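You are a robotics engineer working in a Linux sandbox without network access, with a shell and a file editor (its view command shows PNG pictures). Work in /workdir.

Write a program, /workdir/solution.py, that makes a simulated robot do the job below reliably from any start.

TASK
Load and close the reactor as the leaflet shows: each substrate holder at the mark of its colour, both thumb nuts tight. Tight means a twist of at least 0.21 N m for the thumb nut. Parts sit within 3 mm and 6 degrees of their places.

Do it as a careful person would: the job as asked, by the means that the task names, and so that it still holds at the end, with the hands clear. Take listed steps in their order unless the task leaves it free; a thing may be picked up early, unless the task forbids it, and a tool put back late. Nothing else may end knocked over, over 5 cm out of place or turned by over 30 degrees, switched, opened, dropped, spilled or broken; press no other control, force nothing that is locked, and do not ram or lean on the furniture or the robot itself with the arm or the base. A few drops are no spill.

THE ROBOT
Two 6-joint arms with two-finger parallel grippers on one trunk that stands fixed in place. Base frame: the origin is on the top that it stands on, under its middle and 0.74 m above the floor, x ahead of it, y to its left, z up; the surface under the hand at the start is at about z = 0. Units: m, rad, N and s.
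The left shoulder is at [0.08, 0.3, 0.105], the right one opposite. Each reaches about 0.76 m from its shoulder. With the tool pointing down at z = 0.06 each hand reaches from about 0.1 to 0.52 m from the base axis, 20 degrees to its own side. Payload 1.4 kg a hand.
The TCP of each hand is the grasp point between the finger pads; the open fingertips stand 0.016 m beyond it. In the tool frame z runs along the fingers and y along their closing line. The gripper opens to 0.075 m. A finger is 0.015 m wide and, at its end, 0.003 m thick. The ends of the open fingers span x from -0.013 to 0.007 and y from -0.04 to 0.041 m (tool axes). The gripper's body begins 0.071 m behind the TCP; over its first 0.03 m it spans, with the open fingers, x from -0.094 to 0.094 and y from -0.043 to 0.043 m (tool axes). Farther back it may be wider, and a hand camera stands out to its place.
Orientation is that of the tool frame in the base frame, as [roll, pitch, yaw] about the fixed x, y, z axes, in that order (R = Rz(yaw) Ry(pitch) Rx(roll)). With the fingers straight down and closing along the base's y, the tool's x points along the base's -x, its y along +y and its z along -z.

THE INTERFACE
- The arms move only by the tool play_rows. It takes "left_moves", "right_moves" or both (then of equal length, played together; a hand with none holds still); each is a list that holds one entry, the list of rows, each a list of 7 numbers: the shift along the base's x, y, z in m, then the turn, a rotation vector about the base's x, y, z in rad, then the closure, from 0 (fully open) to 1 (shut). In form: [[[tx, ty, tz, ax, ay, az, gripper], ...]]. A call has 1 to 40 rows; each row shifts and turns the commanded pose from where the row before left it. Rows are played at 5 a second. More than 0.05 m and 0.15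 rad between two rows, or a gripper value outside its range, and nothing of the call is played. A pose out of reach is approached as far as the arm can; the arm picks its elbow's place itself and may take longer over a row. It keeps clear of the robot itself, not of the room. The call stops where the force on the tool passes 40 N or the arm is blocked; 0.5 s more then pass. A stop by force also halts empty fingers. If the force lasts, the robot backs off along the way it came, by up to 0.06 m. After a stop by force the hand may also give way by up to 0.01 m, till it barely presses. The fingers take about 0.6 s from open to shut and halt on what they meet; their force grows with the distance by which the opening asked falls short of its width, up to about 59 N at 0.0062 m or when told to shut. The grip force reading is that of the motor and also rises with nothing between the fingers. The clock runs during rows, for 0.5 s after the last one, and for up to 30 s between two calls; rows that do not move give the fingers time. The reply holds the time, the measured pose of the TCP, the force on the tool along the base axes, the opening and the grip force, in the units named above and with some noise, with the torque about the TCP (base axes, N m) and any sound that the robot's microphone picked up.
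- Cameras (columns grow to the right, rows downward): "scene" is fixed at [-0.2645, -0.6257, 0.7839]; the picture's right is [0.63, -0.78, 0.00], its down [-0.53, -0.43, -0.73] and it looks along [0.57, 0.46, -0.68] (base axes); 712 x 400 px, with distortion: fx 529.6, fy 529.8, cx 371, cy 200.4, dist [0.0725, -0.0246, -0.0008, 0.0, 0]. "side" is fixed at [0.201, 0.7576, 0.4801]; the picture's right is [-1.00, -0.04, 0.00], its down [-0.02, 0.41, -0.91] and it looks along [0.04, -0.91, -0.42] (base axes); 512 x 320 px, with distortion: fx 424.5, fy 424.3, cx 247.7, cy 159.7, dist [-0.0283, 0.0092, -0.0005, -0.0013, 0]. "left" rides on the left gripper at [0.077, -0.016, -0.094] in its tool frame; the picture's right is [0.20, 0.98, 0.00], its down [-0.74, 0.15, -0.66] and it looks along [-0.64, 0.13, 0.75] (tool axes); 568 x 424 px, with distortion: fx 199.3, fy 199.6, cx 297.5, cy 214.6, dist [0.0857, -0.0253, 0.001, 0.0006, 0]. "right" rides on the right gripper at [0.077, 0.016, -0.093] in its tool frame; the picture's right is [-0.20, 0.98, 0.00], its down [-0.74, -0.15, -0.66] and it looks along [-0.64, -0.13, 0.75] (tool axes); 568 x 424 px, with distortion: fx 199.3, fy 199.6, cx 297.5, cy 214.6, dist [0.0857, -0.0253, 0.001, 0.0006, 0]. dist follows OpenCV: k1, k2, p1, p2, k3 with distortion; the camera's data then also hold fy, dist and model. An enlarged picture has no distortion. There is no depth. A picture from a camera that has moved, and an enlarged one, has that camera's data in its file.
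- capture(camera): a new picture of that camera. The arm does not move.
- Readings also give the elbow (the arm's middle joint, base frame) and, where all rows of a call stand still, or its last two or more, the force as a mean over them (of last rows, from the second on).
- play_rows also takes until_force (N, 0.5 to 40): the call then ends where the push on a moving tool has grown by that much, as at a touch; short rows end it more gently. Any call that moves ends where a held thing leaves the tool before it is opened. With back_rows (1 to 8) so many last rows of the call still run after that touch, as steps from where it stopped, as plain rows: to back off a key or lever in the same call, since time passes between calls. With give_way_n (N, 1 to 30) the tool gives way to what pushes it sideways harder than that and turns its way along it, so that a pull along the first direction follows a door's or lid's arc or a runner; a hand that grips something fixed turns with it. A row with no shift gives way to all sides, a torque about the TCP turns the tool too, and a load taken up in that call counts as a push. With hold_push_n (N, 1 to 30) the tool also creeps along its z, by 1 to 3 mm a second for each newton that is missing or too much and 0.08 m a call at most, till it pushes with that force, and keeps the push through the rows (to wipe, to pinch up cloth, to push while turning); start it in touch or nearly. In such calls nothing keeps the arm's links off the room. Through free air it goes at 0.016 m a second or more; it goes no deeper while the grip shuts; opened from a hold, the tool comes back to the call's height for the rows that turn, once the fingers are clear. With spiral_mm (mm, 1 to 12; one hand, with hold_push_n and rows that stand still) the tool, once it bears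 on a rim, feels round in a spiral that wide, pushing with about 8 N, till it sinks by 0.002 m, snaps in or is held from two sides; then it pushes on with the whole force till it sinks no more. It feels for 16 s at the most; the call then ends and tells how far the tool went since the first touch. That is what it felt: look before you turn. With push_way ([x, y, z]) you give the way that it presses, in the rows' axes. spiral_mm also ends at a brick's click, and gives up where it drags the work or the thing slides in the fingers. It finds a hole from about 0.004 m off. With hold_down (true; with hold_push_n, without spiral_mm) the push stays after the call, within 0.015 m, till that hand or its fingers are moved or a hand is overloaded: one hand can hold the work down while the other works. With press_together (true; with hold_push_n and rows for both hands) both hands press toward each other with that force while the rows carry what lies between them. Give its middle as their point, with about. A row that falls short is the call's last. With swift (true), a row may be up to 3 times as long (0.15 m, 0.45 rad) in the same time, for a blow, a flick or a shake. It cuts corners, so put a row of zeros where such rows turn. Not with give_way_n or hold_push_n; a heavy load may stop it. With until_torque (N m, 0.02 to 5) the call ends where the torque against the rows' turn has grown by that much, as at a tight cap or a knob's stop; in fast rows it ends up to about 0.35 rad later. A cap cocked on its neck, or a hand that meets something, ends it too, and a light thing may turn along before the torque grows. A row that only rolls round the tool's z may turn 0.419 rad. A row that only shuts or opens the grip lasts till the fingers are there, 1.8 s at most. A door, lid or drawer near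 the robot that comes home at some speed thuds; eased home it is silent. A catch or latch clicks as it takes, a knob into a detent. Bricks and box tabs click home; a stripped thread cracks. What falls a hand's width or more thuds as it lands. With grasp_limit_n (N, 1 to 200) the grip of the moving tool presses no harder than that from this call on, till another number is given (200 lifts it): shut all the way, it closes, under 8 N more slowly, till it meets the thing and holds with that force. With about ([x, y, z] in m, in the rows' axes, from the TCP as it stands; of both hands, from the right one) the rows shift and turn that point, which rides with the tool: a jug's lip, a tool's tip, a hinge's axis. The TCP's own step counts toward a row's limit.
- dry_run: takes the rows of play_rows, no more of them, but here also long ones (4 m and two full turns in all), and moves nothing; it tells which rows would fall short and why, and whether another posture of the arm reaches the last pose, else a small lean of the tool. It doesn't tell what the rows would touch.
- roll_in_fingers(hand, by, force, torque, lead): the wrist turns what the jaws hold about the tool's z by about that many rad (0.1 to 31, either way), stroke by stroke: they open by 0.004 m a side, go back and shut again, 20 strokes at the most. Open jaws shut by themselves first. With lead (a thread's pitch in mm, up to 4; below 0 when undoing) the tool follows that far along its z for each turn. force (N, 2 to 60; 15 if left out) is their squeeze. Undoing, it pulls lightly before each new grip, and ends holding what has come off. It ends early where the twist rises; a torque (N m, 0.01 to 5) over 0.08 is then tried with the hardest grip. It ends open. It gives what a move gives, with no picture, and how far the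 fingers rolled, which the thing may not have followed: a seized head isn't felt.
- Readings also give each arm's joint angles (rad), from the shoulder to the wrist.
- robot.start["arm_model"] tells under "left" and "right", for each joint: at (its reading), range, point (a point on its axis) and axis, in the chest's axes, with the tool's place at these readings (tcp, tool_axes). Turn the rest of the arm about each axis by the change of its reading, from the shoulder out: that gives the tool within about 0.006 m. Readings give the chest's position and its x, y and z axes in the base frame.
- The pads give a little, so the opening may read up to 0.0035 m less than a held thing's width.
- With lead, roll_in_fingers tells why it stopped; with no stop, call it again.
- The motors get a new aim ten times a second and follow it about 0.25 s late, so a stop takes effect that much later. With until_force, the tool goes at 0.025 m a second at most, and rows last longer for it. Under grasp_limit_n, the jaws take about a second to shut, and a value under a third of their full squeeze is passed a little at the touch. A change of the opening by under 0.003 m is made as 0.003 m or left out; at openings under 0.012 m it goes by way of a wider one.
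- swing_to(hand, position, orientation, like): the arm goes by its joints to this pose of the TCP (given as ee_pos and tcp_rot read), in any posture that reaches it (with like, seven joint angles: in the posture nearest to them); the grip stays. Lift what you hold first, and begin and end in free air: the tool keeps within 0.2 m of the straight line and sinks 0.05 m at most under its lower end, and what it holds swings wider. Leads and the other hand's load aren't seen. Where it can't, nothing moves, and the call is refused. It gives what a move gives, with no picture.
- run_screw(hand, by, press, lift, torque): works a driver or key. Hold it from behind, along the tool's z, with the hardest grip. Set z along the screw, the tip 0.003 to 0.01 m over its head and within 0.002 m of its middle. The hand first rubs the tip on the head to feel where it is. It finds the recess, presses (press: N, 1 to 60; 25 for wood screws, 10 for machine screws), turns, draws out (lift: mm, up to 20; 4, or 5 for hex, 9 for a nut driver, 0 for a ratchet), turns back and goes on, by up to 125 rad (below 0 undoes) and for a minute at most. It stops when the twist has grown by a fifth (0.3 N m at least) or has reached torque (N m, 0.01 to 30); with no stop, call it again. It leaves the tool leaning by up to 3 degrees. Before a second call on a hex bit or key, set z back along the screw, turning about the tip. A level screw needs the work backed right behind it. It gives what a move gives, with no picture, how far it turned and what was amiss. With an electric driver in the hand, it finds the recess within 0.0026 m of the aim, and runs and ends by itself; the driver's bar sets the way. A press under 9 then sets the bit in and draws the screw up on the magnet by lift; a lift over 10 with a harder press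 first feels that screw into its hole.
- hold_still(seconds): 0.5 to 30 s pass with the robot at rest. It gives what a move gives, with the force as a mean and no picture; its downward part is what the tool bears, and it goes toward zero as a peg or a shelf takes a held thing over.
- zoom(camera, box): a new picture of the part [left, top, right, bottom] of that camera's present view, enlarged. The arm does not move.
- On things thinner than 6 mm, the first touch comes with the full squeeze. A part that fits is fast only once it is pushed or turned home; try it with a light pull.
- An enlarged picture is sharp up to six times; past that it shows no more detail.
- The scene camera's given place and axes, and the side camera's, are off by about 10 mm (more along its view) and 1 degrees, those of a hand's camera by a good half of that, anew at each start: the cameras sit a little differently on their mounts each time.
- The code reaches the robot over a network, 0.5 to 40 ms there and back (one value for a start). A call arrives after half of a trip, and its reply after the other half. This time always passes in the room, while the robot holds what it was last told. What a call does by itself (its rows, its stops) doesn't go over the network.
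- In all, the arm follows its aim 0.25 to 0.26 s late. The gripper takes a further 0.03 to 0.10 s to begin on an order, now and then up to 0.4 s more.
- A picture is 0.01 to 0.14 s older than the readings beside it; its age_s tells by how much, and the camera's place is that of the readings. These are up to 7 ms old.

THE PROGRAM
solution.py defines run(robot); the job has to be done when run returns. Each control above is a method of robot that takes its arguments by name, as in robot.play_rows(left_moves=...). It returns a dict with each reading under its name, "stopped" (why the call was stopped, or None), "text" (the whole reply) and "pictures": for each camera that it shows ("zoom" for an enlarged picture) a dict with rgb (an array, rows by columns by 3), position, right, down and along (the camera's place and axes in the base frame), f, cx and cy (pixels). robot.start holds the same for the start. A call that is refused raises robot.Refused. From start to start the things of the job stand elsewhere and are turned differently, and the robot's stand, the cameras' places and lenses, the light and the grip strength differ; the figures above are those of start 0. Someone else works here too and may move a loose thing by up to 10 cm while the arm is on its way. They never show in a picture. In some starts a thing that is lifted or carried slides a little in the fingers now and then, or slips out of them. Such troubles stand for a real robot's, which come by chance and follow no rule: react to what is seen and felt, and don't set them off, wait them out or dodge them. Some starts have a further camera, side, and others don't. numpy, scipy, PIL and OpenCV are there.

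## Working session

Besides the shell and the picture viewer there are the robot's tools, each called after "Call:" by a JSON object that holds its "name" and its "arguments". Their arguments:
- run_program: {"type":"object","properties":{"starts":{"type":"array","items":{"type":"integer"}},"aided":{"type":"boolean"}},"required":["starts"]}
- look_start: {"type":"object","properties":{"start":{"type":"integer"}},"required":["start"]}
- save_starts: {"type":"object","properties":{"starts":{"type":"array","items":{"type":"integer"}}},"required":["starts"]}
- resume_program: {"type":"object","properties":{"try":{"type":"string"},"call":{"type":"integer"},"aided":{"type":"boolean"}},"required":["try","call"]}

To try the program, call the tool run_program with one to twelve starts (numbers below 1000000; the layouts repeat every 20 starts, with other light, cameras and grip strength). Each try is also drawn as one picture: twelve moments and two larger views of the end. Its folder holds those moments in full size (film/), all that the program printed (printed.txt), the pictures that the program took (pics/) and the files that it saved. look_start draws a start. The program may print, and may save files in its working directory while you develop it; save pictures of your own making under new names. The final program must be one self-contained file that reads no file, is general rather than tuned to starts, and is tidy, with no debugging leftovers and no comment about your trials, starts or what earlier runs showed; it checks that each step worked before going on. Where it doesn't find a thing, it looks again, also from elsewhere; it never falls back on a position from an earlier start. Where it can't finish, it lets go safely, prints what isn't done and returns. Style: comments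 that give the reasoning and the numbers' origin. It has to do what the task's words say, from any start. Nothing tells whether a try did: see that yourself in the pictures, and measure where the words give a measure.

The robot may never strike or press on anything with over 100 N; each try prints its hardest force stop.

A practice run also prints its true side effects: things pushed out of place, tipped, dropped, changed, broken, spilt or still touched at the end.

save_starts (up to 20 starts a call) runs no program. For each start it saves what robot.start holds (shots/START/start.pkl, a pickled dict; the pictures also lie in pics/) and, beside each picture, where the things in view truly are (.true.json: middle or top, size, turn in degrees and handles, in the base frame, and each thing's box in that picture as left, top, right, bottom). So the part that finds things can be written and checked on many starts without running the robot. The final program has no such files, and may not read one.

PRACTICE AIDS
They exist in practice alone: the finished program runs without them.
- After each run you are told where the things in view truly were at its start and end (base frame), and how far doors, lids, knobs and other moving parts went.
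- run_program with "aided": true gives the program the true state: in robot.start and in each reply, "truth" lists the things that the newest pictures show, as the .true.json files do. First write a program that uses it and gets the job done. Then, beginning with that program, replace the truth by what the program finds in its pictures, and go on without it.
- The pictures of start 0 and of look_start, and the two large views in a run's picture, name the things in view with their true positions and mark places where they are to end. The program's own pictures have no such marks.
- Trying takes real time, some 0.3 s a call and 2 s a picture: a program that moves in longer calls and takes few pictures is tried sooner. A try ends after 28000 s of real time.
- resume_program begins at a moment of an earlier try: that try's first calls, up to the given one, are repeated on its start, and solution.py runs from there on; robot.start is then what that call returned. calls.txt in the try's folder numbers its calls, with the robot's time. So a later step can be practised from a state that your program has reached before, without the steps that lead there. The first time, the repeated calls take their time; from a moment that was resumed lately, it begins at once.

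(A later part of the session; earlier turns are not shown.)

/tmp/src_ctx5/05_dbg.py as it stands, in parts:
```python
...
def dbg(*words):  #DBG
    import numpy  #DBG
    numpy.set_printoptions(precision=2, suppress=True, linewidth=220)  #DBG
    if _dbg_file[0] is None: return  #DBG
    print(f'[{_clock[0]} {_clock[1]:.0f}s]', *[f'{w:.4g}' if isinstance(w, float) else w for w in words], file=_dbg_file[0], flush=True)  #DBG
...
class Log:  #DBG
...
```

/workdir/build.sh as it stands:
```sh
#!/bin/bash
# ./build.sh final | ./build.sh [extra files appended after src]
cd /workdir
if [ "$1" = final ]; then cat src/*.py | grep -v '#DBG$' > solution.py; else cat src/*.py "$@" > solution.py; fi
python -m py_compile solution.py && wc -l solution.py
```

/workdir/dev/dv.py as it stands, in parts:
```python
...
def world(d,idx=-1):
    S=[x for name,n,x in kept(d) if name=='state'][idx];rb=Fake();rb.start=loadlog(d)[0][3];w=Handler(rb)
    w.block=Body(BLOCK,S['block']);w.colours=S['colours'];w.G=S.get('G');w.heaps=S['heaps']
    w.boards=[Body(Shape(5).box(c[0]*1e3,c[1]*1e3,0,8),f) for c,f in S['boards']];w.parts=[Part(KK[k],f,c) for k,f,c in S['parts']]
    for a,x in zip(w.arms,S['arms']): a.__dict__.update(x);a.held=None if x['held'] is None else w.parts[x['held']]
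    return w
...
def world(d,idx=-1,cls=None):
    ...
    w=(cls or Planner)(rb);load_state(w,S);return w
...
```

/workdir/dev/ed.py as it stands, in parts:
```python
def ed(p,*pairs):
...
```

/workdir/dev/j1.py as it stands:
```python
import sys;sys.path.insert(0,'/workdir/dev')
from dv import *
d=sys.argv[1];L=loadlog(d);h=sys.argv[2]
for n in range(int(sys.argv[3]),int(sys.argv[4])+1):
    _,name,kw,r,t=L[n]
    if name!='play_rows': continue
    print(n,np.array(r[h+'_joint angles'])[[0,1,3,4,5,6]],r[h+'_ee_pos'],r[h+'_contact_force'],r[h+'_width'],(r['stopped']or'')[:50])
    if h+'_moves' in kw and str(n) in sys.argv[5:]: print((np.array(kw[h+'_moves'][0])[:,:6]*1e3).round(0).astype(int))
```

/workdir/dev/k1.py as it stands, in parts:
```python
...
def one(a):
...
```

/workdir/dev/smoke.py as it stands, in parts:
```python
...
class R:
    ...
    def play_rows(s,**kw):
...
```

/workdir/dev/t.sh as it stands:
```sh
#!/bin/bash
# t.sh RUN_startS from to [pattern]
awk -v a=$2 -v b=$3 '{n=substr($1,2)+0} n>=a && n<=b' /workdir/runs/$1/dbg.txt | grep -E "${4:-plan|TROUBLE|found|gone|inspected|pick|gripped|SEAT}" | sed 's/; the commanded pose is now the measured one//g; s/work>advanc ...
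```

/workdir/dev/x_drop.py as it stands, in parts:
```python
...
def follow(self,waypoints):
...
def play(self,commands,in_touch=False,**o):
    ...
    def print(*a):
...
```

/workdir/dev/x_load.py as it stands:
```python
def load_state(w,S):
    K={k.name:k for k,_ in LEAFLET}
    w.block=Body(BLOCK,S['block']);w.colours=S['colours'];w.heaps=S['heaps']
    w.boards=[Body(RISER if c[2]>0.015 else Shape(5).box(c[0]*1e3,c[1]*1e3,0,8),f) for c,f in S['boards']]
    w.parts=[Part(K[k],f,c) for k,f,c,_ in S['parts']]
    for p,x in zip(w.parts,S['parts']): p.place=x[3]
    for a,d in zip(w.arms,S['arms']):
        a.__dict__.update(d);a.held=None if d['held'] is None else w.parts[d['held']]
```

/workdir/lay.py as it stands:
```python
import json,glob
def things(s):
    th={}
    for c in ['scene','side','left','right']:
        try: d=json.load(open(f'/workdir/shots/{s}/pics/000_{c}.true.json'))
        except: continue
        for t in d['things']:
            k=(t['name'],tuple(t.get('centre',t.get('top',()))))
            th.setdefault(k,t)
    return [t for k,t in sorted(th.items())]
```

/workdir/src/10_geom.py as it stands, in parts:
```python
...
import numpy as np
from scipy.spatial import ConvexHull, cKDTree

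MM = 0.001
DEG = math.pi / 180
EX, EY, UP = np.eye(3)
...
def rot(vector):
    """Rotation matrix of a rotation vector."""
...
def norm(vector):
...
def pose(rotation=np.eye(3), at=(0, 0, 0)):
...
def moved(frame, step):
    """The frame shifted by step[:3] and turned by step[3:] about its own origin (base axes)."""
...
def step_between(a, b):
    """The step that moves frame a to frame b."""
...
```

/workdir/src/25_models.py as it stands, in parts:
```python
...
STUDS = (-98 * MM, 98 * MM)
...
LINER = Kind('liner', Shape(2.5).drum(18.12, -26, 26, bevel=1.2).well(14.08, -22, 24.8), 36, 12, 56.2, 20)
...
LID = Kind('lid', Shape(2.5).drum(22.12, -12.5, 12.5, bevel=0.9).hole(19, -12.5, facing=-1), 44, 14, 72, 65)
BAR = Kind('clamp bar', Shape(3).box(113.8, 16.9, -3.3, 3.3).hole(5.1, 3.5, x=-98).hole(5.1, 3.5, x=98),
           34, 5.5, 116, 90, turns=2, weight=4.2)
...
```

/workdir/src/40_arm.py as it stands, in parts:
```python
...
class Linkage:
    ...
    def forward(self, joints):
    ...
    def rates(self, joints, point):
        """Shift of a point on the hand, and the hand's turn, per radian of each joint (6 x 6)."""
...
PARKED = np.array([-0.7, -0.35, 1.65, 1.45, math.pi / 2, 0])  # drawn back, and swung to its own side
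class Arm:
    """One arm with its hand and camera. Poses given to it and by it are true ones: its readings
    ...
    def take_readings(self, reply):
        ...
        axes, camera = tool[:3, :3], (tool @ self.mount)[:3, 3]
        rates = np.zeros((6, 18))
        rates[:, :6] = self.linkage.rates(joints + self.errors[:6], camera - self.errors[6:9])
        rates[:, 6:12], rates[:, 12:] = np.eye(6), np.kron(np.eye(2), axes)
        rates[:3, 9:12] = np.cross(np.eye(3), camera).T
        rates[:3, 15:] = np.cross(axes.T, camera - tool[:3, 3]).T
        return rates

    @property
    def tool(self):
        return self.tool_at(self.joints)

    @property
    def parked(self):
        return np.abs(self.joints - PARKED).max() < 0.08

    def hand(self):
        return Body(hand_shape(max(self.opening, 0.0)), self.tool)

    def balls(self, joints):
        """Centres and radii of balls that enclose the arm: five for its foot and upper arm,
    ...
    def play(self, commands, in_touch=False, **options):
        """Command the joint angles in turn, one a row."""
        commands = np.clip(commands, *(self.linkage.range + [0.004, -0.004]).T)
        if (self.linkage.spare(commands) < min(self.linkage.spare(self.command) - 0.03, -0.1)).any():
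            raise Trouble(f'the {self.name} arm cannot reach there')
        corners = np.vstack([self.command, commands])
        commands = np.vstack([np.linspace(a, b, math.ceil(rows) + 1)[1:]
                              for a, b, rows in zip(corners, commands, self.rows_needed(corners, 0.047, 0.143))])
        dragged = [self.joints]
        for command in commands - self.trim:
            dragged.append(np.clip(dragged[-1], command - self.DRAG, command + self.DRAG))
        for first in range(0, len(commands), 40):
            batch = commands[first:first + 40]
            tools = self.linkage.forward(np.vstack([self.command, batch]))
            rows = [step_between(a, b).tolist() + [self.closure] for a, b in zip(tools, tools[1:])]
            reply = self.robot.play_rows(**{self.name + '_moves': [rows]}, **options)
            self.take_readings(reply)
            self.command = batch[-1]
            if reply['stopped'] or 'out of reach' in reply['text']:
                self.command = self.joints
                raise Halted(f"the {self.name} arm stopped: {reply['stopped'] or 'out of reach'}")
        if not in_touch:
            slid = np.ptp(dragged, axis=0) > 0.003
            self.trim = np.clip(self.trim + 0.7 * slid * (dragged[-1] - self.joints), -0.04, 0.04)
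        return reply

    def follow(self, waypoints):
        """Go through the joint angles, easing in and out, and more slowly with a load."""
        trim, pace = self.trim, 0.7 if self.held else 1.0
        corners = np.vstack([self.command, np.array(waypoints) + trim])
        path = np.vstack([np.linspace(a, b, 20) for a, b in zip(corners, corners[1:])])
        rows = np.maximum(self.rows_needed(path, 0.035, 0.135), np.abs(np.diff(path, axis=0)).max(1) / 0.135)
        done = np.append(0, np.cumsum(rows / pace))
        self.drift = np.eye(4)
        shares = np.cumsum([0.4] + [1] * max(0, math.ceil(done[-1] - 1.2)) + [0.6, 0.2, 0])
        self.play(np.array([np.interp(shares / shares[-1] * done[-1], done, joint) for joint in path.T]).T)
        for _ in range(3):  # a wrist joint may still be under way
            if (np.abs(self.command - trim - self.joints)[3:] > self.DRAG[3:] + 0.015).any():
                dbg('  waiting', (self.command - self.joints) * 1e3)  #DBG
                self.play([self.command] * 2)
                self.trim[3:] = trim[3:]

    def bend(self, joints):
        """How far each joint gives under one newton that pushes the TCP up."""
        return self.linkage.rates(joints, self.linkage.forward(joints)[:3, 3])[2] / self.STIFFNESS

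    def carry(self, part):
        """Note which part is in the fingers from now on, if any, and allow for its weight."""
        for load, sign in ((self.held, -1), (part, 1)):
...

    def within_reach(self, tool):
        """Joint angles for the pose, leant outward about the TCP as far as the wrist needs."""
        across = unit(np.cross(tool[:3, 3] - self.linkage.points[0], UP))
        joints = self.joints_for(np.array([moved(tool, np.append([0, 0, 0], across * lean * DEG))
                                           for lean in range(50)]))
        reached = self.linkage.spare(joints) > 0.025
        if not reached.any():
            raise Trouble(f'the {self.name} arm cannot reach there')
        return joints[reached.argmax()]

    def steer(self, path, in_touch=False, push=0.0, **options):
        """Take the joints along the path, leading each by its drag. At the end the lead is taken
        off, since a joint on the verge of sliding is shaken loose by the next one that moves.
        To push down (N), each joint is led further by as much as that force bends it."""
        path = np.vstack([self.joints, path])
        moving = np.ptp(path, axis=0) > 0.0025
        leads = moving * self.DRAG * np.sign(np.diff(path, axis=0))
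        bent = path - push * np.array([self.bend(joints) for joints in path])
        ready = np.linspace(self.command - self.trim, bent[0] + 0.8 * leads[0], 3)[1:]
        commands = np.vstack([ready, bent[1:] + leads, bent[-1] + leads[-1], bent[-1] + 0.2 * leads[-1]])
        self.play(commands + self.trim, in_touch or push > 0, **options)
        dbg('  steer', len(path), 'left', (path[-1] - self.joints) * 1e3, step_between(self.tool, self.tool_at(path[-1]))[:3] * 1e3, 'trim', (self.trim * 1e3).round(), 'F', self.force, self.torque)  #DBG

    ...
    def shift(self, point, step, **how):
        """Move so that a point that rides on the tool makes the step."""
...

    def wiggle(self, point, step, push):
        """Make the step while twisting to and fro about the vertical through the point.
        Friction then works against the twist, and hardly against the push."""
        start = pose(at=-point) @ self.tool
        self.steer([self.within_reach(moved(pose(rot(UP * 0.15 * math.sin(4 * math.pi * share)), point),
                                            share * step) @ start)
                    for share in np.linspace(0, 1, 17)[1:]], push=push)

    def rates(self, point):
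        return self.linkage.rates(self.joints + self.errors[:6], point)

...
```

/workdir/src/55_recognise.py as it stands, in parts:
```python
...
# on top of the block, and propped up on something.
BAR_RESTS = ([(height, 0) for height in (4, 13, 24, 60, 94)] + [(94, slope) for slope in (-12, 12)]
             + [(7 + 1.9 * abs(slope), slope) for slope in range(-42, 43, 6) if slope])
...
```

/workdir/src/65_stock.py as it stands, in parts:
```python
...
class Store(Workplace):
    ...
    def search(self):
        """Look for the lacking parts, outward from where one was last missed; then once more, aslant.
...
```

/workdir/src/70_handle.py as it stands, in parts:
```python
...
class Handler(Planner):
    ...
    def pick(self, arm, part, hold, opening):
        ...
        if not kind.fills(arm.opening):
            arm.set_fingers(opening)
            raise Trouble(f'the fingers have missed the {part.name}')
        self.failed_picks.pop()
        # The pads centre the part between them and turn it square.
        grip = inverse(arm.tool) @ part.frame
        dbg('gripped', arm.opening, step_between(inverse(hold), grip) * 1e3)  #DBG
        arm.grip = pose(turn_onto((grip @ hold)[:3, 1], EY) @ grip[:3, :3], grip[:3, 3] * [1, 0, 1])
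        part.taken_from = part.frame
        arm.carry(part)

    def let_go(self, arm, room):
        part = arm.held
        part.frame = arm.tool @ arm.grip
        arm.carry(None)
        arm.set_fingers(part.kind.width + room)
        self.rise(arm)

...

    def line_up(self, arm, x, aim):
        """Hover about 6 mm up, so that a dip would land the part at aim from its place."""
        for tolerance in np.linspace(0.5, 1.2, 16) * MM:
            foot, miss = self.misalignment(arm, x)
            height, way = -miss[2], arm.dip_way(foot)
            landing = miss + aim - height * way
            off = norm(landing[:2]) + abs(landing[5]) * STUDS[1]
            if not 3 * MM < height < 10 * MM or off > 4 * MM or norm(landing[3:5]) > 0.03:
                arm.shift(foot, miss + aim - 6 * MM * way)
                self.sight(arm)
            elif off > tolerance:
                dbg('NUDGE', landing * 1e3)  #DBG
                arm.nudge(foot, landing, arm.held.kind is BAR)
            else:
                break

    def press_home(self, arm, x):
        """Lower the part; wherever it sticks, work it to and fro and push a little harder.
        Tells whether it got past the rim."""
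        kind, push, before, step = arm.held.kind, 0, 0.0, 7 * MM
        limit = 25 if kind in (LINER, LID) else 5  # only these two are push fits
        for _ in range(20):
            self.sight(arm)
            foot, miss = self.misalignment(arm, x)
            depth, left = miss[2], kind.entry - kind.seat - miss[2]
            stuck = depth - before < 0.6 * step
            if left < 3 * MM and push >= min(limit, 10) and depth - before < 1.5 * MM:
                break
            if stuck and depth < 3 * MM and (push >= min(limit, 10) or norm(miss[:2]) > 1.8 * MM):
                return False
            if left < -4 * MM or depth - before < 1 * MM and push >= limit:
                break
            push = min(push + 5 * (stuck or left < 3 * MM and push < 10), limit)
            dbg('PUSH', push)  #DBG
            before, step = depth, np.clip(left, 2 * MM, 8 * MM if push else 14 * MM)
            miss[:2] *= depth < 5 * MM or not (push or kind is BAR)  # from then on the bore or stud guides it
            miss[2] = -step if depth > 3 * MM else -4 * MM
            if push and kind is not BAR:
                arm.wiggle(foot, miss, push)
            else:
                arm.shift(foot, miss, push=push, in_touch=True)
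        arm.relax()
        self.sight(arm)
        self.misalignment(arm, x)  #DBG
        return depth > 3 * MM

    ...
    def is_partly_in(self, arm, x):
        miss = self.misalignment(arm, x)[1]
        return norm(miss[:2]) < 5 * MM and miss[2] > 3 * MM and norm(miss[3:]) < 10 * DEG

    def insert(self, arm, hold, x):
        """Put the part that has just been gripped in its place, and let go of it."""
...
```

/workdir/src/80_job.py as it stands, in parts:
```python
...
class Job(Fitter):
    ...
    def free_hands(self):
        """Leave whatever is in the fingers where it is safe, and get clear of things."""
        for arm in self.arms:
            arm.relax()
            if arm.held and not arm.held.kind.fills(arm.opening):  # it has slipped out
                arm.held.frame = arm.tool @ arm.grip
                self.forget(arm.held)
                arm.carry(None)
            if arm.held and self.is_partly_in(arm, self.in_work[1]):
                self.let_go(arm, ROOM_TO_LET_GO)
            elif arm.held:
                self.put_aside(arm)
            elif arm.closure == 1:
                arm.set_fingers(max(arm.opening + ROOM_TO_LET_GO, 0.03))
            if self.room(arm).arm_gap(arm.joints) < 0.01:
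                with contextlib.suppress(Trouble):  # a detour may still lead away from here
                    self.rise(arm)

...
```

```bash
cd /workdir && grep -h "REPLY" runs/031_*/dbg.txt | grep -i "reach" | cut -c1-420 | head -4; grep -h "REPLY" runs/031_*/dbg.txt | grep -v -i "reach" | sed 's/^\[[^]]*\]//; s/[0-9.]\+/N/g' | cut -c1-200 | sort | uniq -c | sort -rn | head; cat > dev/m1.py <<'EOF'
"""trim magnitude over time: m1.py RUN"""
import sys,glob,re,numpy as np
for d in sorted(glob.glob(f'/workdir/runs/{sys.argv[1]}*')):
    o=[];T=[]
    def flush():
        if len(T)>8: o.append(f'{np.mean(np.abs(T)):.0f}/{np.mean(np.abs(T).max(1)>=40)*100:.0f}%')
        T.clear()
    for l in open(d+'/dbg.txt'):
        m=re.search(r'trim \[([^]]*)\]',l)
        if m: T.append([float(x) for x in m.group(1).split()])
        if 'TROUBLE' in l and ('stopped' in l or 'DROPPED' in l): flush();o.append('D' if 'DROPPED' in l else ('R' if 'of reach' in l else 'S')+l.split('the ')[1][0])
    flush();print(d[-7:],' '.join(o))
EOF
python dev/m1.py 030; python dev/m1.py 031
```

```text
[682 1106s] REPLY play_rows None ['right hand out of reach, approached as far as the arm can: row 1 (row 1: joint 4 at its end (1 is at the shoulder); short by 0.006 m and 0.017 rad)']
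[1656 3081s] REPLY play_rows None ["left hand out of reach, approached as far as the arm can: row 1 (row 1: the arm can't take that pose from this posture; short by 0.0 m and 0.052 rad)"]
[1729 3196s] REPLY play_rows None ["left hand out of reach, approached as far as the arm can: row 1 (row 1: the arm can't take that pose from this posture; short by 0.0 m and 0.07 rad)"]
[2582 2638s] REPLY play_rows None ['left hand out of reach, approached as far as the arm can: row 2 (row 2: joint 4 at its end (1 is at the shoulder); short by 0.004 m and 0.035 rad)']
     19  REPLY play_rows None ['heard: thud']
      2  REPLY play_rows stopped in row N (left hand): the held thing left the tool; the commanded pose is now the measured one ['stopped in row N (left hand): the held thing left the tool; the commanded pose
      1  REPLY play_rows stopped in row N (right hand): the held thing left the tool; the commanded pose is now the measured one ['stopped in row N (right hand): the held thing left the tool; the commanded po
      1  REPLY play_rows None ['heard: thud, thud']
start61 3/0% Sl Sr 5/0%
start62 5/0% Sr 6/0%
start63 7/0%
start65 6/1% Sr 4/0%
start67 Sl 2/0% Sl 4/0% Sl 6/0% Sr 5/0% Rr 11/0%
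start68 6/0%
start70 4/1% Sr 5/0% Sr 13/6% Rr 9/0%
start73 6/0%
start75 5/0% Sr 9/0% Sr 12/0%
start76 5/0% Sr Sr 21/86% Rr 22/88%
start77 8/0%
start79 6/6% Sr
start81 4/0% D 8/0% D 5/0% D 9/0% D 9/0% D 12/5% D D 9/0%
start82 4/0% D 7/0% D 11/21% D 6/0% D 10/0% D D 10/0% D D 13/31%
start84 4/0% D 15/30% Rr 13/29% D D 8/0%
start86 D 7/0% D 11/9% D 12/12%
start87 3/0% D 8/23% D 11/14% D 7/0% D D 11/21% D 10/0% Rl 19/43% Rl 27/89%
start89 4/0% D 8/2%
start91 3/0% D D 9/1% D 7/0% Sl 4/0% D 12/0% D 11/0%
start93 3/0% Sl D 6/0% Sr 7/0% D D 13/94%
start94 D 23/82% D D 24/85% Rl D 9/22% D 11/0%
start96 5/0% D 6/0% D 7/0% D 5/0%
start98 5/0% D D 8/0% D 11/0% D 12/0%
start99 5/0% D 5/0% D Rl 13/3% D
```

```bash
cd /workdir; cat > dev/x_sync.py <<'EOF'
def run(robot):
    from scipy.spatial.transform import Rotation
    robot=Log(robot);a=Arm(robot,'left')
    Q=[np.array([-.25,-.2,1.5,1.2,1.57,0]),np.array([.3,.1,1.1,1.2,1.9,1.])]
    def meas(tag):
        o=[]
        for q in Q:
            a.trim*=0;a.follow([q]);r=[]
            for s in (1,-1):
                a.play(np.linspace(a.command,q+s*.07,4),True);a.play(np.vstack([np.linspace(a.command,q,5),q,q]),True);r.append(a.command-a.joints)
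            o.append((np.mean(r,0)*1e3).round())
        print(tag,*o)
    def swing(q):
        T=a.linkage.forward(q);t0=robot.last['time'];j0=a.joints
        r=robot.swing_to(hand='left',position=T[:3,3].tolist(),orientation=Rotation.from_matrix(T[:3,:3]).as_euler('xyz').tolist(),like=np.insert(q,2,0).tolist())
        a.take_readings(r);a.command=q;print('swing',round(r['time']-t0,1),((a.joints-j0)*1e3).round(),((q-a.joints)*1e3).round(),r['stopped'])
    a.follow([np.append(-0.25, PARKED[1:])])
    meas('base')
    robot.play_rows(left_moves=[[[.01,0,.01,.03,0,0,0]]]);meas('offset')
    swing(a.joints);meas('synced')
    swing(a.joints+.03);meas('synced2')
    swing(a.joints-.03);meas('synced3')
    a.follow([np.append(-0.25, PARKED[1:])])
    T=a.linkage.forward(a.command);s=step_between(T,a.linkage.forward(a.command+[0,0,0,.26,0,0]))/2
    r=robot.play_rows(left_moves=[[[*s,0]]*2]);print([l for l in r['text'].split('\n') if 'reach' in l])
    r=robot.play_rows(left_moves=[[[*-s,0]]*2]);a.take_readings(r);meas('after reach')
EOF
./build.sh dev/x_sync.py
```

```text
2429 solution.py
```

Call:
{"name": "run_program", "arguments": {"starts": [12], "aided": true}}

```text
start 12: the program ran to its end; ended at 131 s after 80 calls; force stops 0; side effects: none; picture: runs/032_start12/film.png
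truly, at the start (base frame, m): reactor block middle [0.318, -0.089, 0.058], turned -107.0 degrees; white liner middle [0.383, 0.269, 0.034], turned -88.0 degrees; blue substrate holder middle [0.252, 0.201, 0.038], turned -44.0 degrees; liner lid middle [0.308, 0.266, 0.021], turned -88.0 degrees; white liner middle [0.419, 0.206, 0.034], turned 178.0 degrees; orange substrate holder middle [0.206, 0.141, 0.038], turned -107.0 degrees; liner lid middle [0.311, 0.193, 0.021], turned -88.0 degrees; white liner middle [0.389, 0.123, 0.034], turned -88.0 degrees; green substrate holder middle [0.22, 0.281, 0.038], turned -147.0 degrees; liner lid middle [0.297, 0.12, 0.021], turned 2.0 degrees; clamp bar middle [0.367, -0.429, 0.024], turned -89.0 degrees; disc spring pack middle [0.268, -0.269, 0.006], turned 128.0 degrees; disc spring pack middle [0.244, -0.378, 0.014], turned 9.0 degrees; thumb nut middle [0.321, -0.423, 0.017], turned 6.0 degrees; thumb nut middle [0.191, -0.429, 0.009], turned -66.0 degrees; reactor leaflet middle [0.573, -0.301, 0.133], turned -89.0 degrees
truly, at the end (base frame, m): reactor block middle [0.318, -0.089, 0.058], turned -107.0 degrees; white liner middle [0.383, 0.269, 0.034], turned -88.0 degrees; blue substrate holder middle [0.252, 0.201, 0.038], turned -44.0 degrees; liner lid middle [0.308, 0.266, 0.021], turned -88.0 degrees; white liner middle [0.419, 0.206, 0.034], turned 178.0 degrees; orange substrate holder middle [0.206, 0.141, 0.038], turned -107.0 degrees; liner lid middle [0.311, 0.193, 0.021], turned -88.0 degrees; white liner middle [0.389, 0.123, 0.034], turned -88.0 degrees; green substrate holder middle [0.22, 0.281, 0.038], turned -147.0 degrees; liner lid middle [0.297, 0.12, 0.021], turned 2.0 degrees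; clamp bar middle [0.367, -0.429, 0.024], turned -89.0 degrees; disc spring pack middle [0.268, -0.269, 0.006], turned 128.0 degrees; disc spring pack middle [0.244, -0.378, 0.014], turned 9.0 degrees; thumb nut middle [0.321, -0.423, 0.017], turned 6.0 degrees; thumb nut middle [0.191, -0.429, 0.009], turned -66.0 degrees; reactor leaflet middle [0.573, -0.301, 0.133], turned -89.0 degrees
base [ 2. -2. -3.  2.  0. -2.] [-2.  1. -4.  3. -2. -2.]
offset [-27. -40.  62. -11. -30.  -2.] [ -2. -74. 131. -59. -19.  23.]
swing 0.7 [0. 0. 0. 0. 2. 0.] [ 0.  0.  0.  0. -2.  0.] None
synced [ 1.  0. -2.  0.  1. -0.] [-3. -4.  9. -8. -3. -3.]
swing 0.8 [26. 22. 20. 21. 17. 24.] [ 4.  8. 10.  9. 13.  6.] None
synced2 [ 2. -6.  0. -1. -1. -2.] [-5. -2. -2. -0. -4. -6.]
swing 0.7 [-26. -10. -26. -18. -21. -29.] [ -4. -20.  -4. -12.  -9.  -1.] None
synced3 [-6. -2. -1. -4. -4. -1.] [ -6.  13. -24.   9.  -6.  -5.]
['left hand out of reach, approached as far as the arm can: row 1 (row 1: joint 4 at its end (1 is at the shoulder); short by 0.013 m and 0.052 rad)']
after reach [   1.   14. -114.  277.    0.   -2.] [ -12.  -49.  -28.  187. -166.   37.]
```

```bash
cd /workdir; W=170 dev/t.sh 031_start87 1648 1660 "ARC|steer|TROUBLE|TQ|fingers" | tail -14; python dev/j1.py runs/031_start87 left 1650 1657 1656| cut -c1-150;  W=170 dev/t.sh 031_start87 1600 1760 "ARC"; python dev/j1.py runs/031_start87 left 1722 1729 1729| cut -c1-150; python - <<'EOF'
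import sys;sys.path.insert(0,'/workdir/dev')
from dv import *
w=world('runs/031_start87');print(w.arms[0].linkage.range.T)
EOF
```

```text
[1648 3058s] steer 3 left [-2.42 3.34 -2.92 -3.64 -0.94 -2.81] [ 1.63 -0.21 -0.56] trim [13. -7. -2. 5. 18. 25.] F [ 2.3 -1.7 1.6] [ 0.04 0.02 -0.01]
[1649 3060s] steer 4 left [-0.22 1.37 -7. 5.81 -0.28 1.2 ] [-0.03 0.04 1.16] trim [13. -7. -7. 9. 18. 25.] F [ 0. 0. -0.6] [-0.03 0.03 0.03]
[1650 3061s] fingers 0 0.0288 52.2
[1651 3067s] steer 21 left [-12.79 -19.79 34.53 -26.03 -36.87 -9.31] [-0.43 -0.41 0.55] trim [13. -7. -7. 9. 18. 25.] F [-3. 1.3 0. ] [-0.06 -0.27 0.08]
[1651 3067s] TQ 8 [-3. 1. 0.] 288 140 122.4
[1652 3068s] fingers 0.046 0.0459 0
[1653 3073s] steer 21 left [-2.2 2.68 15.11 -0.6 -2.28 -0.78] [-1.45 2.19 -5.08] trim [11. -5. 4. 9. 16. 24.] F [-0.7 0.5 -0.5] [ 0. -0.01 -0.01]
[1654 3075s] fingers 0 0.0288 52.1
[1655 3080s] steer 21 left [-10.77 -11.38 40.45 -26.37 -28.87 -17.29] [-0.39 0.36 -4.66] trim [11. -5. 4. 9. 16. 24.] F [ 6.1 -3. 9.2] [0.11 0.16 0.02]
[1655 3080s] TQ 2 [ 6. -3. 9.] 285 140 121.9
[1656 3081s] TROUBLE the left arm stopped: out of reach work>g>advance>advance>move_part>screw>set_fingers>play>play
[1657 3083s] steer 2 left [ -3. 38. -148. 87. -9. -14.] [ 7.48 -5.32 22.4 ] trim [11. -5. 4. 9. 16. 24.] F [ 4. -2.3 1.2] [-0.04 0.09 -0.04]
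[1658 3086s] steer 9 left [ -0.58 52.28 -168.91 88.29 -12.88 -13.46] [ 6.75 -6.83 21.51] trim [ 11. 32. -40. 40. 16. 24.] F [-1.6 0.8 -1.5] [-0.02 -0.02 0.03]
[1659 3087s] steer 2 left [ 9. 5. -10. -2. 5. 2.] [ 2.47 -0.63 1.95] trim [-17. -7. 21. -19. -23. -11.] F [0.3 0.2 0.1] [ 0.01 0.04 -0.03]
1650 [0.71 0.61 0.94 1.43 1.95 1.31] [0.4098, 0.0267, 0.1437] [-3.4, 2.2, -0.6] 0.0288 
1651 [ 0.56  0.6   0.96  1.4   1.16 -1.24] [0.4204, 0.0408, 0.1434] [-3.0, 1.3, 0.0] 0.0288 
1652 [ 0.56  0.6   0.97  1.4   1.16 -1.24] [0.4204, 0.0407, 0.1434] [-0.1, -0.9, 0.6] 0.0459 
1653 [0.72 0.61 0.93 1.43 1.95 1.31] [0.4118, 0.0247, 0.1485] [-0.7, 0.5, -0.5] 0.0459 
1654 [0.72 0.61 0.93 1.44 1.95 1.31] [0.4098, 0.0266, 0.1479] [-2.1, 2.2, -0.4] 0.0288 
1655 [ 0.56  0.59  0.96  1.39  1.15 -1.23] [0.4203, 0.0394, 0.1481] [6.1, -3.0, 9.2] 0.0285 
1656 [ 0.56  0.59  0.96  1.39  1.15 -1.23] [0.4203, 0.0397, 0.1488] [1.3, -1.0, 1.4] 0.0456 
[[0 0 0 0 0 0]
 [0 0 0 0 0 0]
 [0 0 0 0 0 0]]
1657 [ 0.56  0.55  1.11  1.31  1.15 -1.22] [0.4125, 0.0437, 0.1269] [4.0, -2.3, 1.2] 0.0456 
[1638 3034s] ARC left 140 25
[1711 3156s] ARC left 235 0
[1739 3209s] ARC left 140 25
1722 [0.97 0.16 1.55 1.38 1.52 1.92] [0.2098, -0.0094, 0.1555] [-3.3, 0.9, 6.9] 0.0453 
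1723 [0.98 0.13 1.59 1.34 1.52 1.92] [0.2092, -0.0096, 0.1546] [-1.8, 1.3, 14.9] 0.0453 
1724 [0.97 0.13 1.59 1.34 1.51 1.92] [0.2094, -0.0095, 0.1546] [-3.6, 3.4, 13.5] 0.0453 
1725 [0.97 0.12 1.6  1.33 1.51 1.92] [0.2094, -0.0095, 0.1545] [-5.2, 4.3, 12.1] 0.0453 
1726 [0.97 0.13 1.59 1.34 1.51 1.92] [0.2094, -0.0098, 0.1547] [-3.9, 3.7, 12.8] 0.0453 
1727 [0.97 0.13 1.58 1.35 1.51 1.92] [0.2105, -0.0094, 0.1551] [-2.7, 3.9, 13.8] 0.0 
1728 [0.97 0.11 1.61 1.32 1.51 1.93] [0.2101, -0.0089, 0.1563] [-1.0, -1.4, 11.0] 0.0 
1729 [0.97 0.11 1.61 1.32 1.5  1.93] [0.2083, -0.0093, 0.1581] [0.0, -0.4, -0.2] 0.03 
[[0 0 0 0 0 0]
 [0 0 0 0 0 0]
 [0 0 0 0 0 0]]
[[-2.58 -1.54  0.03 -1.54  0.03 -2.06]
 [ 3.02  2.06  3.05  1.54  3.11  2.06]]
```

```bash
cd /workdir && cat > /tmp/e.py <<'EOF'
import sys;sys.path.insert(0,'/workdir/dev')
from ed import ed
ed('src/10_geom.py',"from scipy.spatial import ConvexHull, cKDTree\n","from scipy.spatial import ConvexHull, cKDTree\nfrom scipy.spatial.transform import Rotation\n")
ed('src/40_arm.py',
"for command in commands - self.trim:","for command in commands - self.trim - self.load * self.bend(commands):",
"""            if reply['stopped'] or 'out of reach' in reply['text']:
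                self.command = self.joints
""","""            if reply['stopped'] or 'out of reach' in reply['text'] and np.ptp(corners, axis=0).max() > 0.01:
                self.reset_command()
""",
"""            self.trim = np.clip(self.trim + 0.7 * slid * (dragged[-1] - self.joints), -0.04, 0.04)
        return reply
""",'''            self.trim = np.clip(self.trim + 0.7 * slid * (dragged[-1] - self.joints), -0.05, 0.05)
        return reply

    def reset_command(self):
        """Rows count from the commanded pose, which is not known after a stop.
        A swing to where the arm already is sets it anew."""
        self.trim = np.zeros(6)
        self.command = np.clip(self.joints + self.load * self.bend(self.joints), *(self.linkage.range + [0.02, -0.02]).T)
        tool = self.linkage.forward(self.command)
        dbg('RESET', self.name)  #DBG
        with contextlib.suppress(self.robot.Refused):
            self.take_readings(self.robot.swing_to(
                hand=self.name, position=tool[:3, 3].tolist(), like=np.insert(self.command, 2, 0).tolist(),
                orientation=Rotation.from_matrix(tool[:3, :3]).as_euler('xyz').tolist()))
            dbg('  reset done', (self.command - self.joints) * 1e3)  #DBG
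''',
"""        trim, pace = self.trim, 0.7 if self.held else 1.0
        corners = np.vstack([self.command, np.array(waypoints) + trim])
""","""        if np.abs(self.trim).max() > 0.04:  # more than sag can explain
            self.reset_command()
        trim, pace, waypoints = self.trim, 0.7 if self.held else 1.0, np.array(waypoints)
        corners = np.vstack([self.command, waypoints + trim + self.load * self.bend(waypoints)])
""",
"np.abs(self.command - trim - self.joints)[3:]","np.abs(waypoints[-1] - self.joints)[3:]",
("    def bend(self, joints):","    def within_reach"),'''    def bend(self, joints):
        """How far each joint gives under one newton that pushes the TCP up."""
        heights = self.linkage.forward(joints[..., None, :] + 1e-6 * np.eye(7, 6))[..., 2, 3]
        return (heights[..., :6] - heights[..., 6:]) / 1e-6 / self.STIFFNESS

''',
"bent = path - push * np.array([self.bend(joints) for joints in path])","bent = path + (self.load - push) * self.bend(path)",
"""    def hand(self):""","""    @property
    def load(self):
        return self.held.kind.weight if self.held else 0.0

    def hand(self):""")
ed('src/70_handle.py',"""        part.taken_from = part.frame
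        arm.carry(part)
""","""        arm.held, part.taken_from = part, part.frame
""","""        part = arm.held
        part.frame = arm.tool @ arm.grip
        arm.carry(None)
""","""        part, arm.held = arm.held, None
        part.frame = arm.tool @ arm.grip
""")
ed('src/80_job.py',"arm.carry(None)","arm.held = None")
EOF
python /tmp/e.py; ./build.sh; W=150 dev/t.sh 031_start89 655 750 "plan|miss|DIP|PUSH|watch|grip|SEAT|TROUBLE|steer|found|inspected|confirm" | sed 's/left \[[^]]*\]//; s/\] \[[^]]*\]$/]/' | head -70
```

```text
2415 solution.py
[661 1106s] grip 0.9543 [-0. 0.02 -0.03 -0.2 0.5 0.1 ]
[662 1106s] watch 0.9295 [ 1.03 -0.04 0.33 -14.91 -4.43 -0.22] from [-0.28 0.91 0.31] 0.3161
[662 1106s] miss [ -4.62 -2.59 -14.17 2.33 15.89 3.6 ] [([0.365, -0.049, 0.133], 1)]
[663 1108s] steer 3  [-0.86 -2. -1.11] trim [ -1. -10. 0. -21. -13. -8.] F [ 1.7 2.8 -2.6]
[664 1108s] grip 0.94 [-0.01 0.01 -0.02 -0.39 -0.28 -0.15]
[665 1108s] watch 0.9437 [-0.92 0.39 -1.05 -2.81 3.8 2.76] from [-0.26 0.91 0.33] 0.3178
[665 1108s] miss [ 0.33 -2.15 -6.09 -8.64 11.22 -6.34] [([0.36, -0.05, 0.125], 1)]
[666 1111s] steer 6  [-0.8 -0.53 -0.02] trim [ -1. -10. 0. -19. -12. -10.] F [ 1.3 2.1 -2.3]
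[666 1111s] miss [-0.64 -0.39 -6.05 -0.93 15.7 3.14] [([0.361, -0.052, 0.125], 1)]
[667 1113s] steer 6  [ 0.08 -0.65 0.04] trim [ -1. -10. 0. -18. -12. -8.] F [ 3.7 3.2 -2. ]
[667 1113s] miss [ 0.25 -0.46 -6. 2.75 15.46 -4.44] [([0.36, -0.052, 0.125], 1)]
[668 1116s] steer 6  [0.29 0.87 1.47] trim [ -1. -10. 0. -17. -11. -9.] F [ 0.6 0.3 -5.1]
[668 1116s] miss [ 0.56 1.08 -4.5 7.18 11.96 2.9 ] [([0.36, -0.053, 0.124], 1)]
[669 1118s] steer 6  [ 0.72 1.33 -0.17] trim [ -1. -10. 0. -20. -8. -8.] F [ 2.8 2.2 -1.7]
[669 1118s] miss [ 0.99 1.45 -4.68 3.09 6.98 0.93] [([0.359, -0.053, 0.124], 0)]
[670 1120s] steer 6  [0.17 0.8 0.39] trim [ -1. -10. 0. -22. -10. -8.] F [-0.3 0.2 -3.9]
[670 1120s] miss [ 0.35 1. -4.31 2.01 8.57 -0.09] [([0.359, -0.052, 0.124], 1)]
[671 1122s] steer 6  [0.14 0.12 1.5 ] trim [ -1. -10. 0. -19. -10. -8.] F [-0.6 -0.3 -5.6]
[671 1122s] miss [ 0.31 0.25 -2.83 -1.09 7.45 0.42] [([0.359, -0.051, 0.123], 1)]
[672 1124s] steer 3  [ 0.08 -0.5 3.02] trim [ -1. -16. 0. -19. -12. -8.] F [ 0.6 0.1 -4.1]
[673 1124s] grip 0.931 [ 0.01 0. -0. -0.52 0.04 0.23]
[674 1124s] watch 0.9316 [-0.75 1.3 -0.38 -0.21 -0.84 2.5 ] from [-0.26 0.9 0.34] 0.3194
[674 1124s] miss [ 1.07 -1.52 -2.59 -4.22 8.47 -2.3 ] [([0.359, -0.051, 0.123], 1)]
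[675 1126s] steer 3  [ 1.15 -0.12 -0.7 ] trim [ -2. -14. 0. -19. -12. -10.] F [-1.4 -0.9 -4.8] [ 0. -0.01 -0.
[676 1126s] grip 0.943 [-0.01 -0. -0.01 -0.41 0.17 0.26]
[677 1126s] watch 0.9177 [-0.39 0.41 -0.34 1. -0.37 2.85] from [-0.26 0.91 0.33] 0.319
[677 1126s] miss [ 1.68 -0.36 -6.37 -11.6 12.89 -1.46] [([0.359, -0.053, 0.127], 1)]
[678 1128s] steer 6  [-0.04 -0.24 -0.77] trim [ -2. -14. 0. -18. -9. -10.] F [ 1.8 0.6 -2.9]
[678 1128s] miss [ 0.18 -0.14 -7.13 -12.29 20.08 0.02] [([0.36, -0.054, 0.127], 1)]
[678 1128s] miss [ 0.18 -0.14 -7.13 -12.29 20.08 0.02] [([0.36, -0.054, 0.127], 1)]
[678 1128s] DIP 0
[679 1130s] steer 4  [ 0.59 0.53 -4.95] trim [ -2. -14. 0. -18. -9. -10.] F [-3.1 -2.5 -5.6]
[680 1130s] grip 0.9099 [-0.01 -0.01 -0.03 -0.47 -6.47 0.73]
[681 1130s] watch 0.9422 [ 0.32 0.21 0.14 0.91 1.14 -0.61] from [-0.26 0.9 0.35] 0.3228
[681 1130s] miss [-0.26 0.11 1.98 2.79 4.8 2.04] [([0.361, -0.053, 0.118], 0)]
[681 1130s] PUSH 5
[682 1132s] steer 3  [-0.05 0.34 1.75] trim [ -2. -14. 0. -18. -9. -10.] F [-2.7 -1.3 -1.8]
[683 1132s] grip 0.8893 [ -0.04 0.06 0.01 0.14 -63.57 1.93]
[684 1132s] watch 0.9364 [-0.09 0.51 -0.1 0.7 0.33 -0.91] from [-0.26 0.89 0.37] 0.3246
[684 1132s] miss [-0.25 -0.16 7.83 -6.34 63.98 3.67] [([0.361, -0.054, 0.113], 4)]
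[684 1132s] PUSH 5
[685 1134s] steer 3  [ 1.42 0.39 -2.24] trim [ -2. -14. 0. -18. -9. -10.] F [-2.6 -1. -0.6]
[686 1134s] grip 0.7853 [ -0.05 -0.04 0.82 -0.06 -124.61 0.99]
[687 1134s] watch 0.9482 [0.12 0.09 0.48 3.27 1.45 2.3 ] from [-0.25 0.89 0.38] 0.327
[687 1134s] miss [ 0.49 0.12 13.9 -24.5 121.1 -0.51] [([0.36, -0.054, 0.107], 7)]
[687 1134s] PUSH 5
[688 1137s] steer 4  [ 1.23 0.36 -7.53] trim [ -2. -14. 0. -18. -9. -10.] F [-4.1 -1.3 0.1]
[689 1137s] grip 0.6615 [ -0.27 -0.08 -0.17 0.06 -79.86 0.14]
[690 1137s] watch 0.9514 [ 0.39 0.49 0.3 8.93 -21.92 -5.45] from [-0.25 0.89 0.39] 0.3267
[690 1137s] miss [ 0.39 -0.28 13.89 -36.36 116.86 3.44] [([0.36, -0.054, 0.107], 7)]
[691 1138s] steer 2  [ 0.39 -0.17 -1.4 ] trim [ -2. -14. 0. -18. -9. -10.] F [ 0.1 0.4 -3. ]
[692 1138s] grip 0.7955 [ 0.23 0.24 0.28 -0.07 -31.65 -2.28]
[693 1138s] watch 0.9405 [ 0.25 -0.53 -1.19 -8.86 26.11 7.81] from [-0.25 0.89 0.39] 0.3267
[693 1138s] miss [ 0.79 -0.15 13.96 -35.94 121.35 -6.44] [([0.36, -0.054, 0.107], 7)]
[695 1142s] steer 5  [-5. -1.42 -0.6 ] trim [ 0. 2. 19. -32. -3. -10.] F [1.6 2. 0.8]
[697 1142s] SEAT clamp bar 0.5 inf [-55.96 -9.24 -16.25 -3.53 0.21 16.46]
[701 1152s] SEAT clamp bar 0.5 inf [-55.96 -9.24 -16.25 -3.53 0.21 16.46]
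[704 1157s] SEAT clamp bar 0.5 inf [-55.96 -9.24 -16.25 -3.53 0.21 16.46]
[704 1157s] TROUBLE the clamp bar is not in its place work>g>advance>advance>move_part>check_place
[705 1160s] steer 2  [-0.55 0.15 -1.05] trim [ 5. 3. -16. 0. 1. 4.] F [-2. 0.7 0.3]
[706 1161s] steer 2  [0.56 0.5 0.28] trim [ 7. 0. 30. -23. -3. -1.] F [-1.5 0.8 -1.5]
[714 1173s] SEAT clamp bar 0.5 inf [-55.96 -9.24 -16.25 -3.53 0.21 16.46]
[717 1180s] SEAT clamp bar 0.5 inf [-55.96 -9.24 -16.25 -3.53 0.21 16.46]
[720 1187s] SEAT clamp bar 0.5 inf [-55.96 -9.24 -16.25 -3.53 0.21 16.46]
[720 1187s] TROUBLE the clamp bar is not in its place work>g>recover>check_place
[721 1189s] steer 2  [ 0.59 -0.21 0.81] trim [ 6. -6. 10. -3. 5. 1.] F [-1.6 -0.1 -1.6]
[722 1191s] steer 2  [2.1 2.96 0.75] trim [ -0. -11. 37. -22. -5. -12.] F [ 0.9 -0.9 -0.6]
[736 1223s] confirm clamp bar [ 620.53 -281.59 58.64] None
[737 1223s] confirm clamp bar [ 616.84 -279.02 65.07] None
[740 1223s] found spring pack [471.84 13.25 10.49] [-0.98 -0.14 -0.14] 0.6818
```

```bash
cd /workdir; cat > dev/m2.py <<'EOF'
"""bar dips: truth vs belief"""
import sys,glob,re;sys.path.insert(0,'/workdir/dev')
from dv import *
vec=lambda s:np.array([float(x) for x in s.replace(',',' ').split()])
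for d in sorted(sum((glob.glob(f'/workdir/runs/{r}*') for r in sys.argv[1:]),[])):
    tb=[t for t in things(int(d.split('start')[-1])%20) if t['name']=='reactor block'][0];R=rot(UP*tb['yaw']*DEG)
    on=False;o=[];n=0
    for l in open(d+'/dbg.txt'):
        if '] plan' in l: on='clamp' in l
        if not on: continue
        if '] watch' in l: W=vec(re.search(r'from \[([^]]*)\]',l).group(1))@R;dist=float(l.split()[-1])
        if ' miss ' in l:
            m=vec(re.search(r'miss \[([^]]*)\]',l).group(1));t=re.search(r'\(\[([^]]*)\]',l);T=(vec(t.group(1))-tb['centre'])*1e3 if t else np.full(3,np.nan)
            if n>0: n-=1;o.append(f'{m[2]:.0f}/{(m[3:]@R)[1]:.0f}')
        if 'DIP' in l: o.append(f"\n   W{W.round(1)} d{dist:.2f} bias{((T+m[:3])@R)[:2].round(1)} z{T[2]+58-3.3-116+m[2]:.1f}");n=4
    if o: print(d[-11:],' '.join(o)[3:])
EOF
python dev/m2.py 030 031
```

```text
030_start63  W[-0.5  0.6  0.6] d0.32 bias[-1.5  1.4] z-0.2 7/11 21/4 22/0 23/-7
030_start65  W[-0.2  1.   0.2] d0.33 bias[0.9 1.1] z-0.1 2/-8 13/-7 26/-0 26/1
030_start67  W[ 0.1 -1.   0.3] d0.36 bias[ 0.6 -0.1] z-1.5 9/7 24/2 24/0 24/-1
030_start68  W[0.6 0.6 0.6] d0.34 bias[0.3 1. ] z-0.3 7/-2 23/-4 27/-1 27/-0
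030_start70  W[-0.1  1.   0.3] d0.36 bias[0.3 0.7] z-0.3 4/-31 22/-18 25/2 25/0
030_start73  W[-0.1 -0.8  0.6] d0.33 bias[nan nan] znan 1/-22 11/-99 18/-7 24/-2
030_start75  W[-0.3  0.8  0.6] d0.32 bias[ 0.5 -1.3] z0.1 8/18 22/-3 25/-2 25/2
030_start76  W[-0.   0.9  0.4] d0.33 bias[ 0.9 -0.7] z-0.2 4/-6 24/-9 25/-2 25/-1
030_start77  W[0.3 0.7 0.6] d0.29 bias[-2.7  0.9] z1.4 3/12 -1/13 -4/-3 -4/-5 
   W[0.4 0.7 0.6] d0.29 bias[-2.  1.] z1.5 8/4 21/1 26/1 27/1
031_start81  W[0.4 0.7 0.6] d0.31 bias[0.2 0.9] z-0.9 6/-15 19/1 24/-1 24/-3
031_start82  W[-0.1  0.9  0.5] d0.32 bias[-0.5  0.6] z-0.5 4/-8 17/3 24/-2 25/-5
031_start84  W[-0.1  0.9  0.4] d0.34 bias[-0.5 -0.2] z-0.3 7/-21 22/5 25/2 25/3
031_start87  W[-0.  -0.9  0.3] d0.35 bias[-1.   1.2] z1.6 5/-1 22/4 25/-4 26/-3
031_start89  W[ 0.1 -0.9  0.3] d0.32 bias[0.2 2.1] z0.6 2/-4 8/-64 14/-124 14/-121
031_start91  W[-0.   0.9  0.5] d0.33 bias[ 0.5 -0.2] z0.0 6/-16 20/-2 25/-8 25/1
031_start93  W[ 0.  -0.9  0.5] d0.35 bias[nan nan] znan -1/-3 -1/-3 -2/-1 -2/-1 
   W[ 0.  -0.9  0.5] d0.35 bias[nan nan] znan -1/-3 -1/-2 -0/-2 -0/-1 
   W[ 0.1 -0.9  0.4] d0.32 bias[nan nan] znan -2/-0 -2/1 -2/0 -2/2 
   W[ 0.1 -0.9  0.4] d0.32 bias[nan nan] znan -3/1 0/-2 0/-3 -1/-6 
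   W[-0.  -0.9  0.4] d0.32 bias[nan nan] znan 4/-3 5/-3 5/-2 5/-2 
   W[ 0.1 -0.9  0.5] d0.34 bias[nan nan] znan -1/2 -1/2 -1/1 -1/2 
   W[ 0.1 -0.9  0.5] d0.34 bias[nan nan] znan -1/3 -0/-2 -0/-3 -1/-1 
   W[ 0.1 -0.9  0.4] d0.32 bias[nan nan] znan -1/-1 -2/-1 -2/-1 -2/-1 
   W[ 0.1 -0.9  0.4] d0.33 bias[nan nan] znan -2/-2 -0/-2 -0/-2 -1/3 
   W[ 0.  -0.9  0.4] d0.32 bias[nan nan] znan -1/-0 -1/-1 -4/6 -1/5 
   W[ 0.  -0.9  0.4] d0.32 bias[nan nan] znan -1/0 -1/1 -2/-1 -2/1 
   W[ 0.  -0.9  0.4] d0.32 bias[nan nan] znan -2/1 -2/2
031_start94  W[-0.  -0.9  0.5] d0.34 bias[nan nan] znan 3/9 18/6 24/0 24/3
031_start98  W[-0.1 -0.9  0.4] d0.35 bias[nan nan] znan 6/15 21/3 26/-8 27/1
```

```bash
cd /workdir && cat > /tmp/e.py <<'EOF'
import sys;sys.path.insert(0,'/workdir/dev')
from ed import ed
ed('src/40_arm.py',("    def wiggle(self","    def rates(self, point)"),'''    def wiggle(self, point, step, push, twist=0.0, sway=0.0):
        """Make the step while twisting to and fro about the vertical through the point, or swaying
        out and back on a spiral. Friction then works against that, and hardly against the push."""
        start, path = pose(at=-point) @ self.tool, []
        for share in np.linspace(0, 1, 17)[1:]:
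            aside = rot(UP * 4 * math.pi * share)[:, 0]
            frame = pose(rot(UP * twist * aside[1]), point + sway * math.sin(math.pi * share) * aside)
            path.append(self.within_reach(moved(frame, share * step) @ start))
        self.steer(path, push=push)

''')
ed('src/70_handle.py',
"""    def line_up(self""",'''    def depth(self, kind, miss):
        """How far a part has entered; of the bar, the end that is behind."""
        return miss[2] - (kind is BAR) * STUDS[1] * abs(miss[3:] @ self.block.frame[:3, 1])

    def line_up(self''',
"limit = 25 if kind in (LINER, LID) else 5  # only these two are push fits","limit = {LINER: 25, LID: 25, BAR: 3}.get(kind, 5)  # only liners and lids are push fits",
"""            depth, left = miss[2], kind.entry - kind.seat - miss[2]
""","""            depth, left = self.depth(kind, miss), kind.entry - kind.seat - miss[2]
""",
"""            if push and kind is not BAR:
                arm.wiggle(foot, miss, push)
            else:
                arm.shift(foot, miss, push=push, in_touch=True)
""","""            if not push:
                arm.shift(foot, miss, in_touch=True)
            elif kind is BAR:
                arm.wiggle(foot, miss, push, sway=3 * MM if depth < 3 * MM else 1 * MM)
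            else:
                arm.wiggle(foot, miss, push, twist=0.15)
""",
"return norm(miss[:2]) < 5 * MM and miss[2] > 3 * MM and","return norm(miss[:2]) < 5 * MM and self.depth(arm.held.kind, miss) > 3 * MM and")
ed('src/55_recognise.py',"(4, 13, 24, 60, 94)] + [(94, slope) for slope in (-12, 12)]","(4, 13, 24, 60, 94, 119)] + [(94, -14), (94, 14), (104, -8), (104, 8)]")
EOF
python /tmp/e.py; ./build.sh; timeout 500 python dev/k1.py 031_start89:720:860 031_start99:860:1000; W=150 dev/t.sh 031_start89 722 760 "found|confirm|inspected|drop|TROUBLE"; python dev/ov.py 3 0.7 031_start89:723o 031_start89:745 031_start89:747 031_start99:863o 031_start99:875o 031_start99:890o
```

```text
2423 solution.py
031_start89:720:860 1.7s 724*:0.56 | 735:0.59 | 742:0.68 0.93 [352 -49  94] t10 | 754:0.57 | 756:0.50 | 758:0.43 | 762:0.49 | 767:0.44 | 770:0.55 | 776:0.26 | 786:0.67 | 793:0.32 | 803:0.62 | 810:0.47 | 813:0.71 0.70 [ 473 -445   88] t7 | 819:0.43 | 822:0.37 | 832:0.51 | 838:0.42 | 841:0.47 | 847:0.43 | 852*:0.58
031_start99:860:1000 1.7s 871*:0.48 | 882:0.41 | 887:0.58 | 891:0.34 | 905:0.48 | 911:0.36 | 913:0.62 | 926:0.32 | 929:0.40 | 936:0.31 | 939:0.58 | 949:0.24 | 956:0.31 | 968*:0.49 | 984:0.46 | 999:0.52
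[736 1223s] confirm clamp bar [ 620.53 -281.59 58.64] None
[737 1223s] confirm clamp bar [ 616.84 -279.02 65.07] None
[740 1223s] found spring pack [471.84 13.25 10.49] [-0.98 -0.14 -0.14] 0.6818
[743 1235s] confirm clamp bar [353.95 -48.59 94. ] (0.831154663576169, False, np.False_)
[743 1235s] found clamp bar [352.46 -48.68 91.76] [-0.14 -0.02 0.99] 0.8312
[745 1241s] drop 9.368 [ 2.08 -2.26 0. ]
[745 1241s] inspected clamp bar [571.8 184.47 59.08] [ 0.44 -0. 0.9 ] 0.9556
[749 1248s] TROUBLE the clamp bar is not where it was work>g>advance>advance>move_part>inspect
724 745 747 871 882 891 
```

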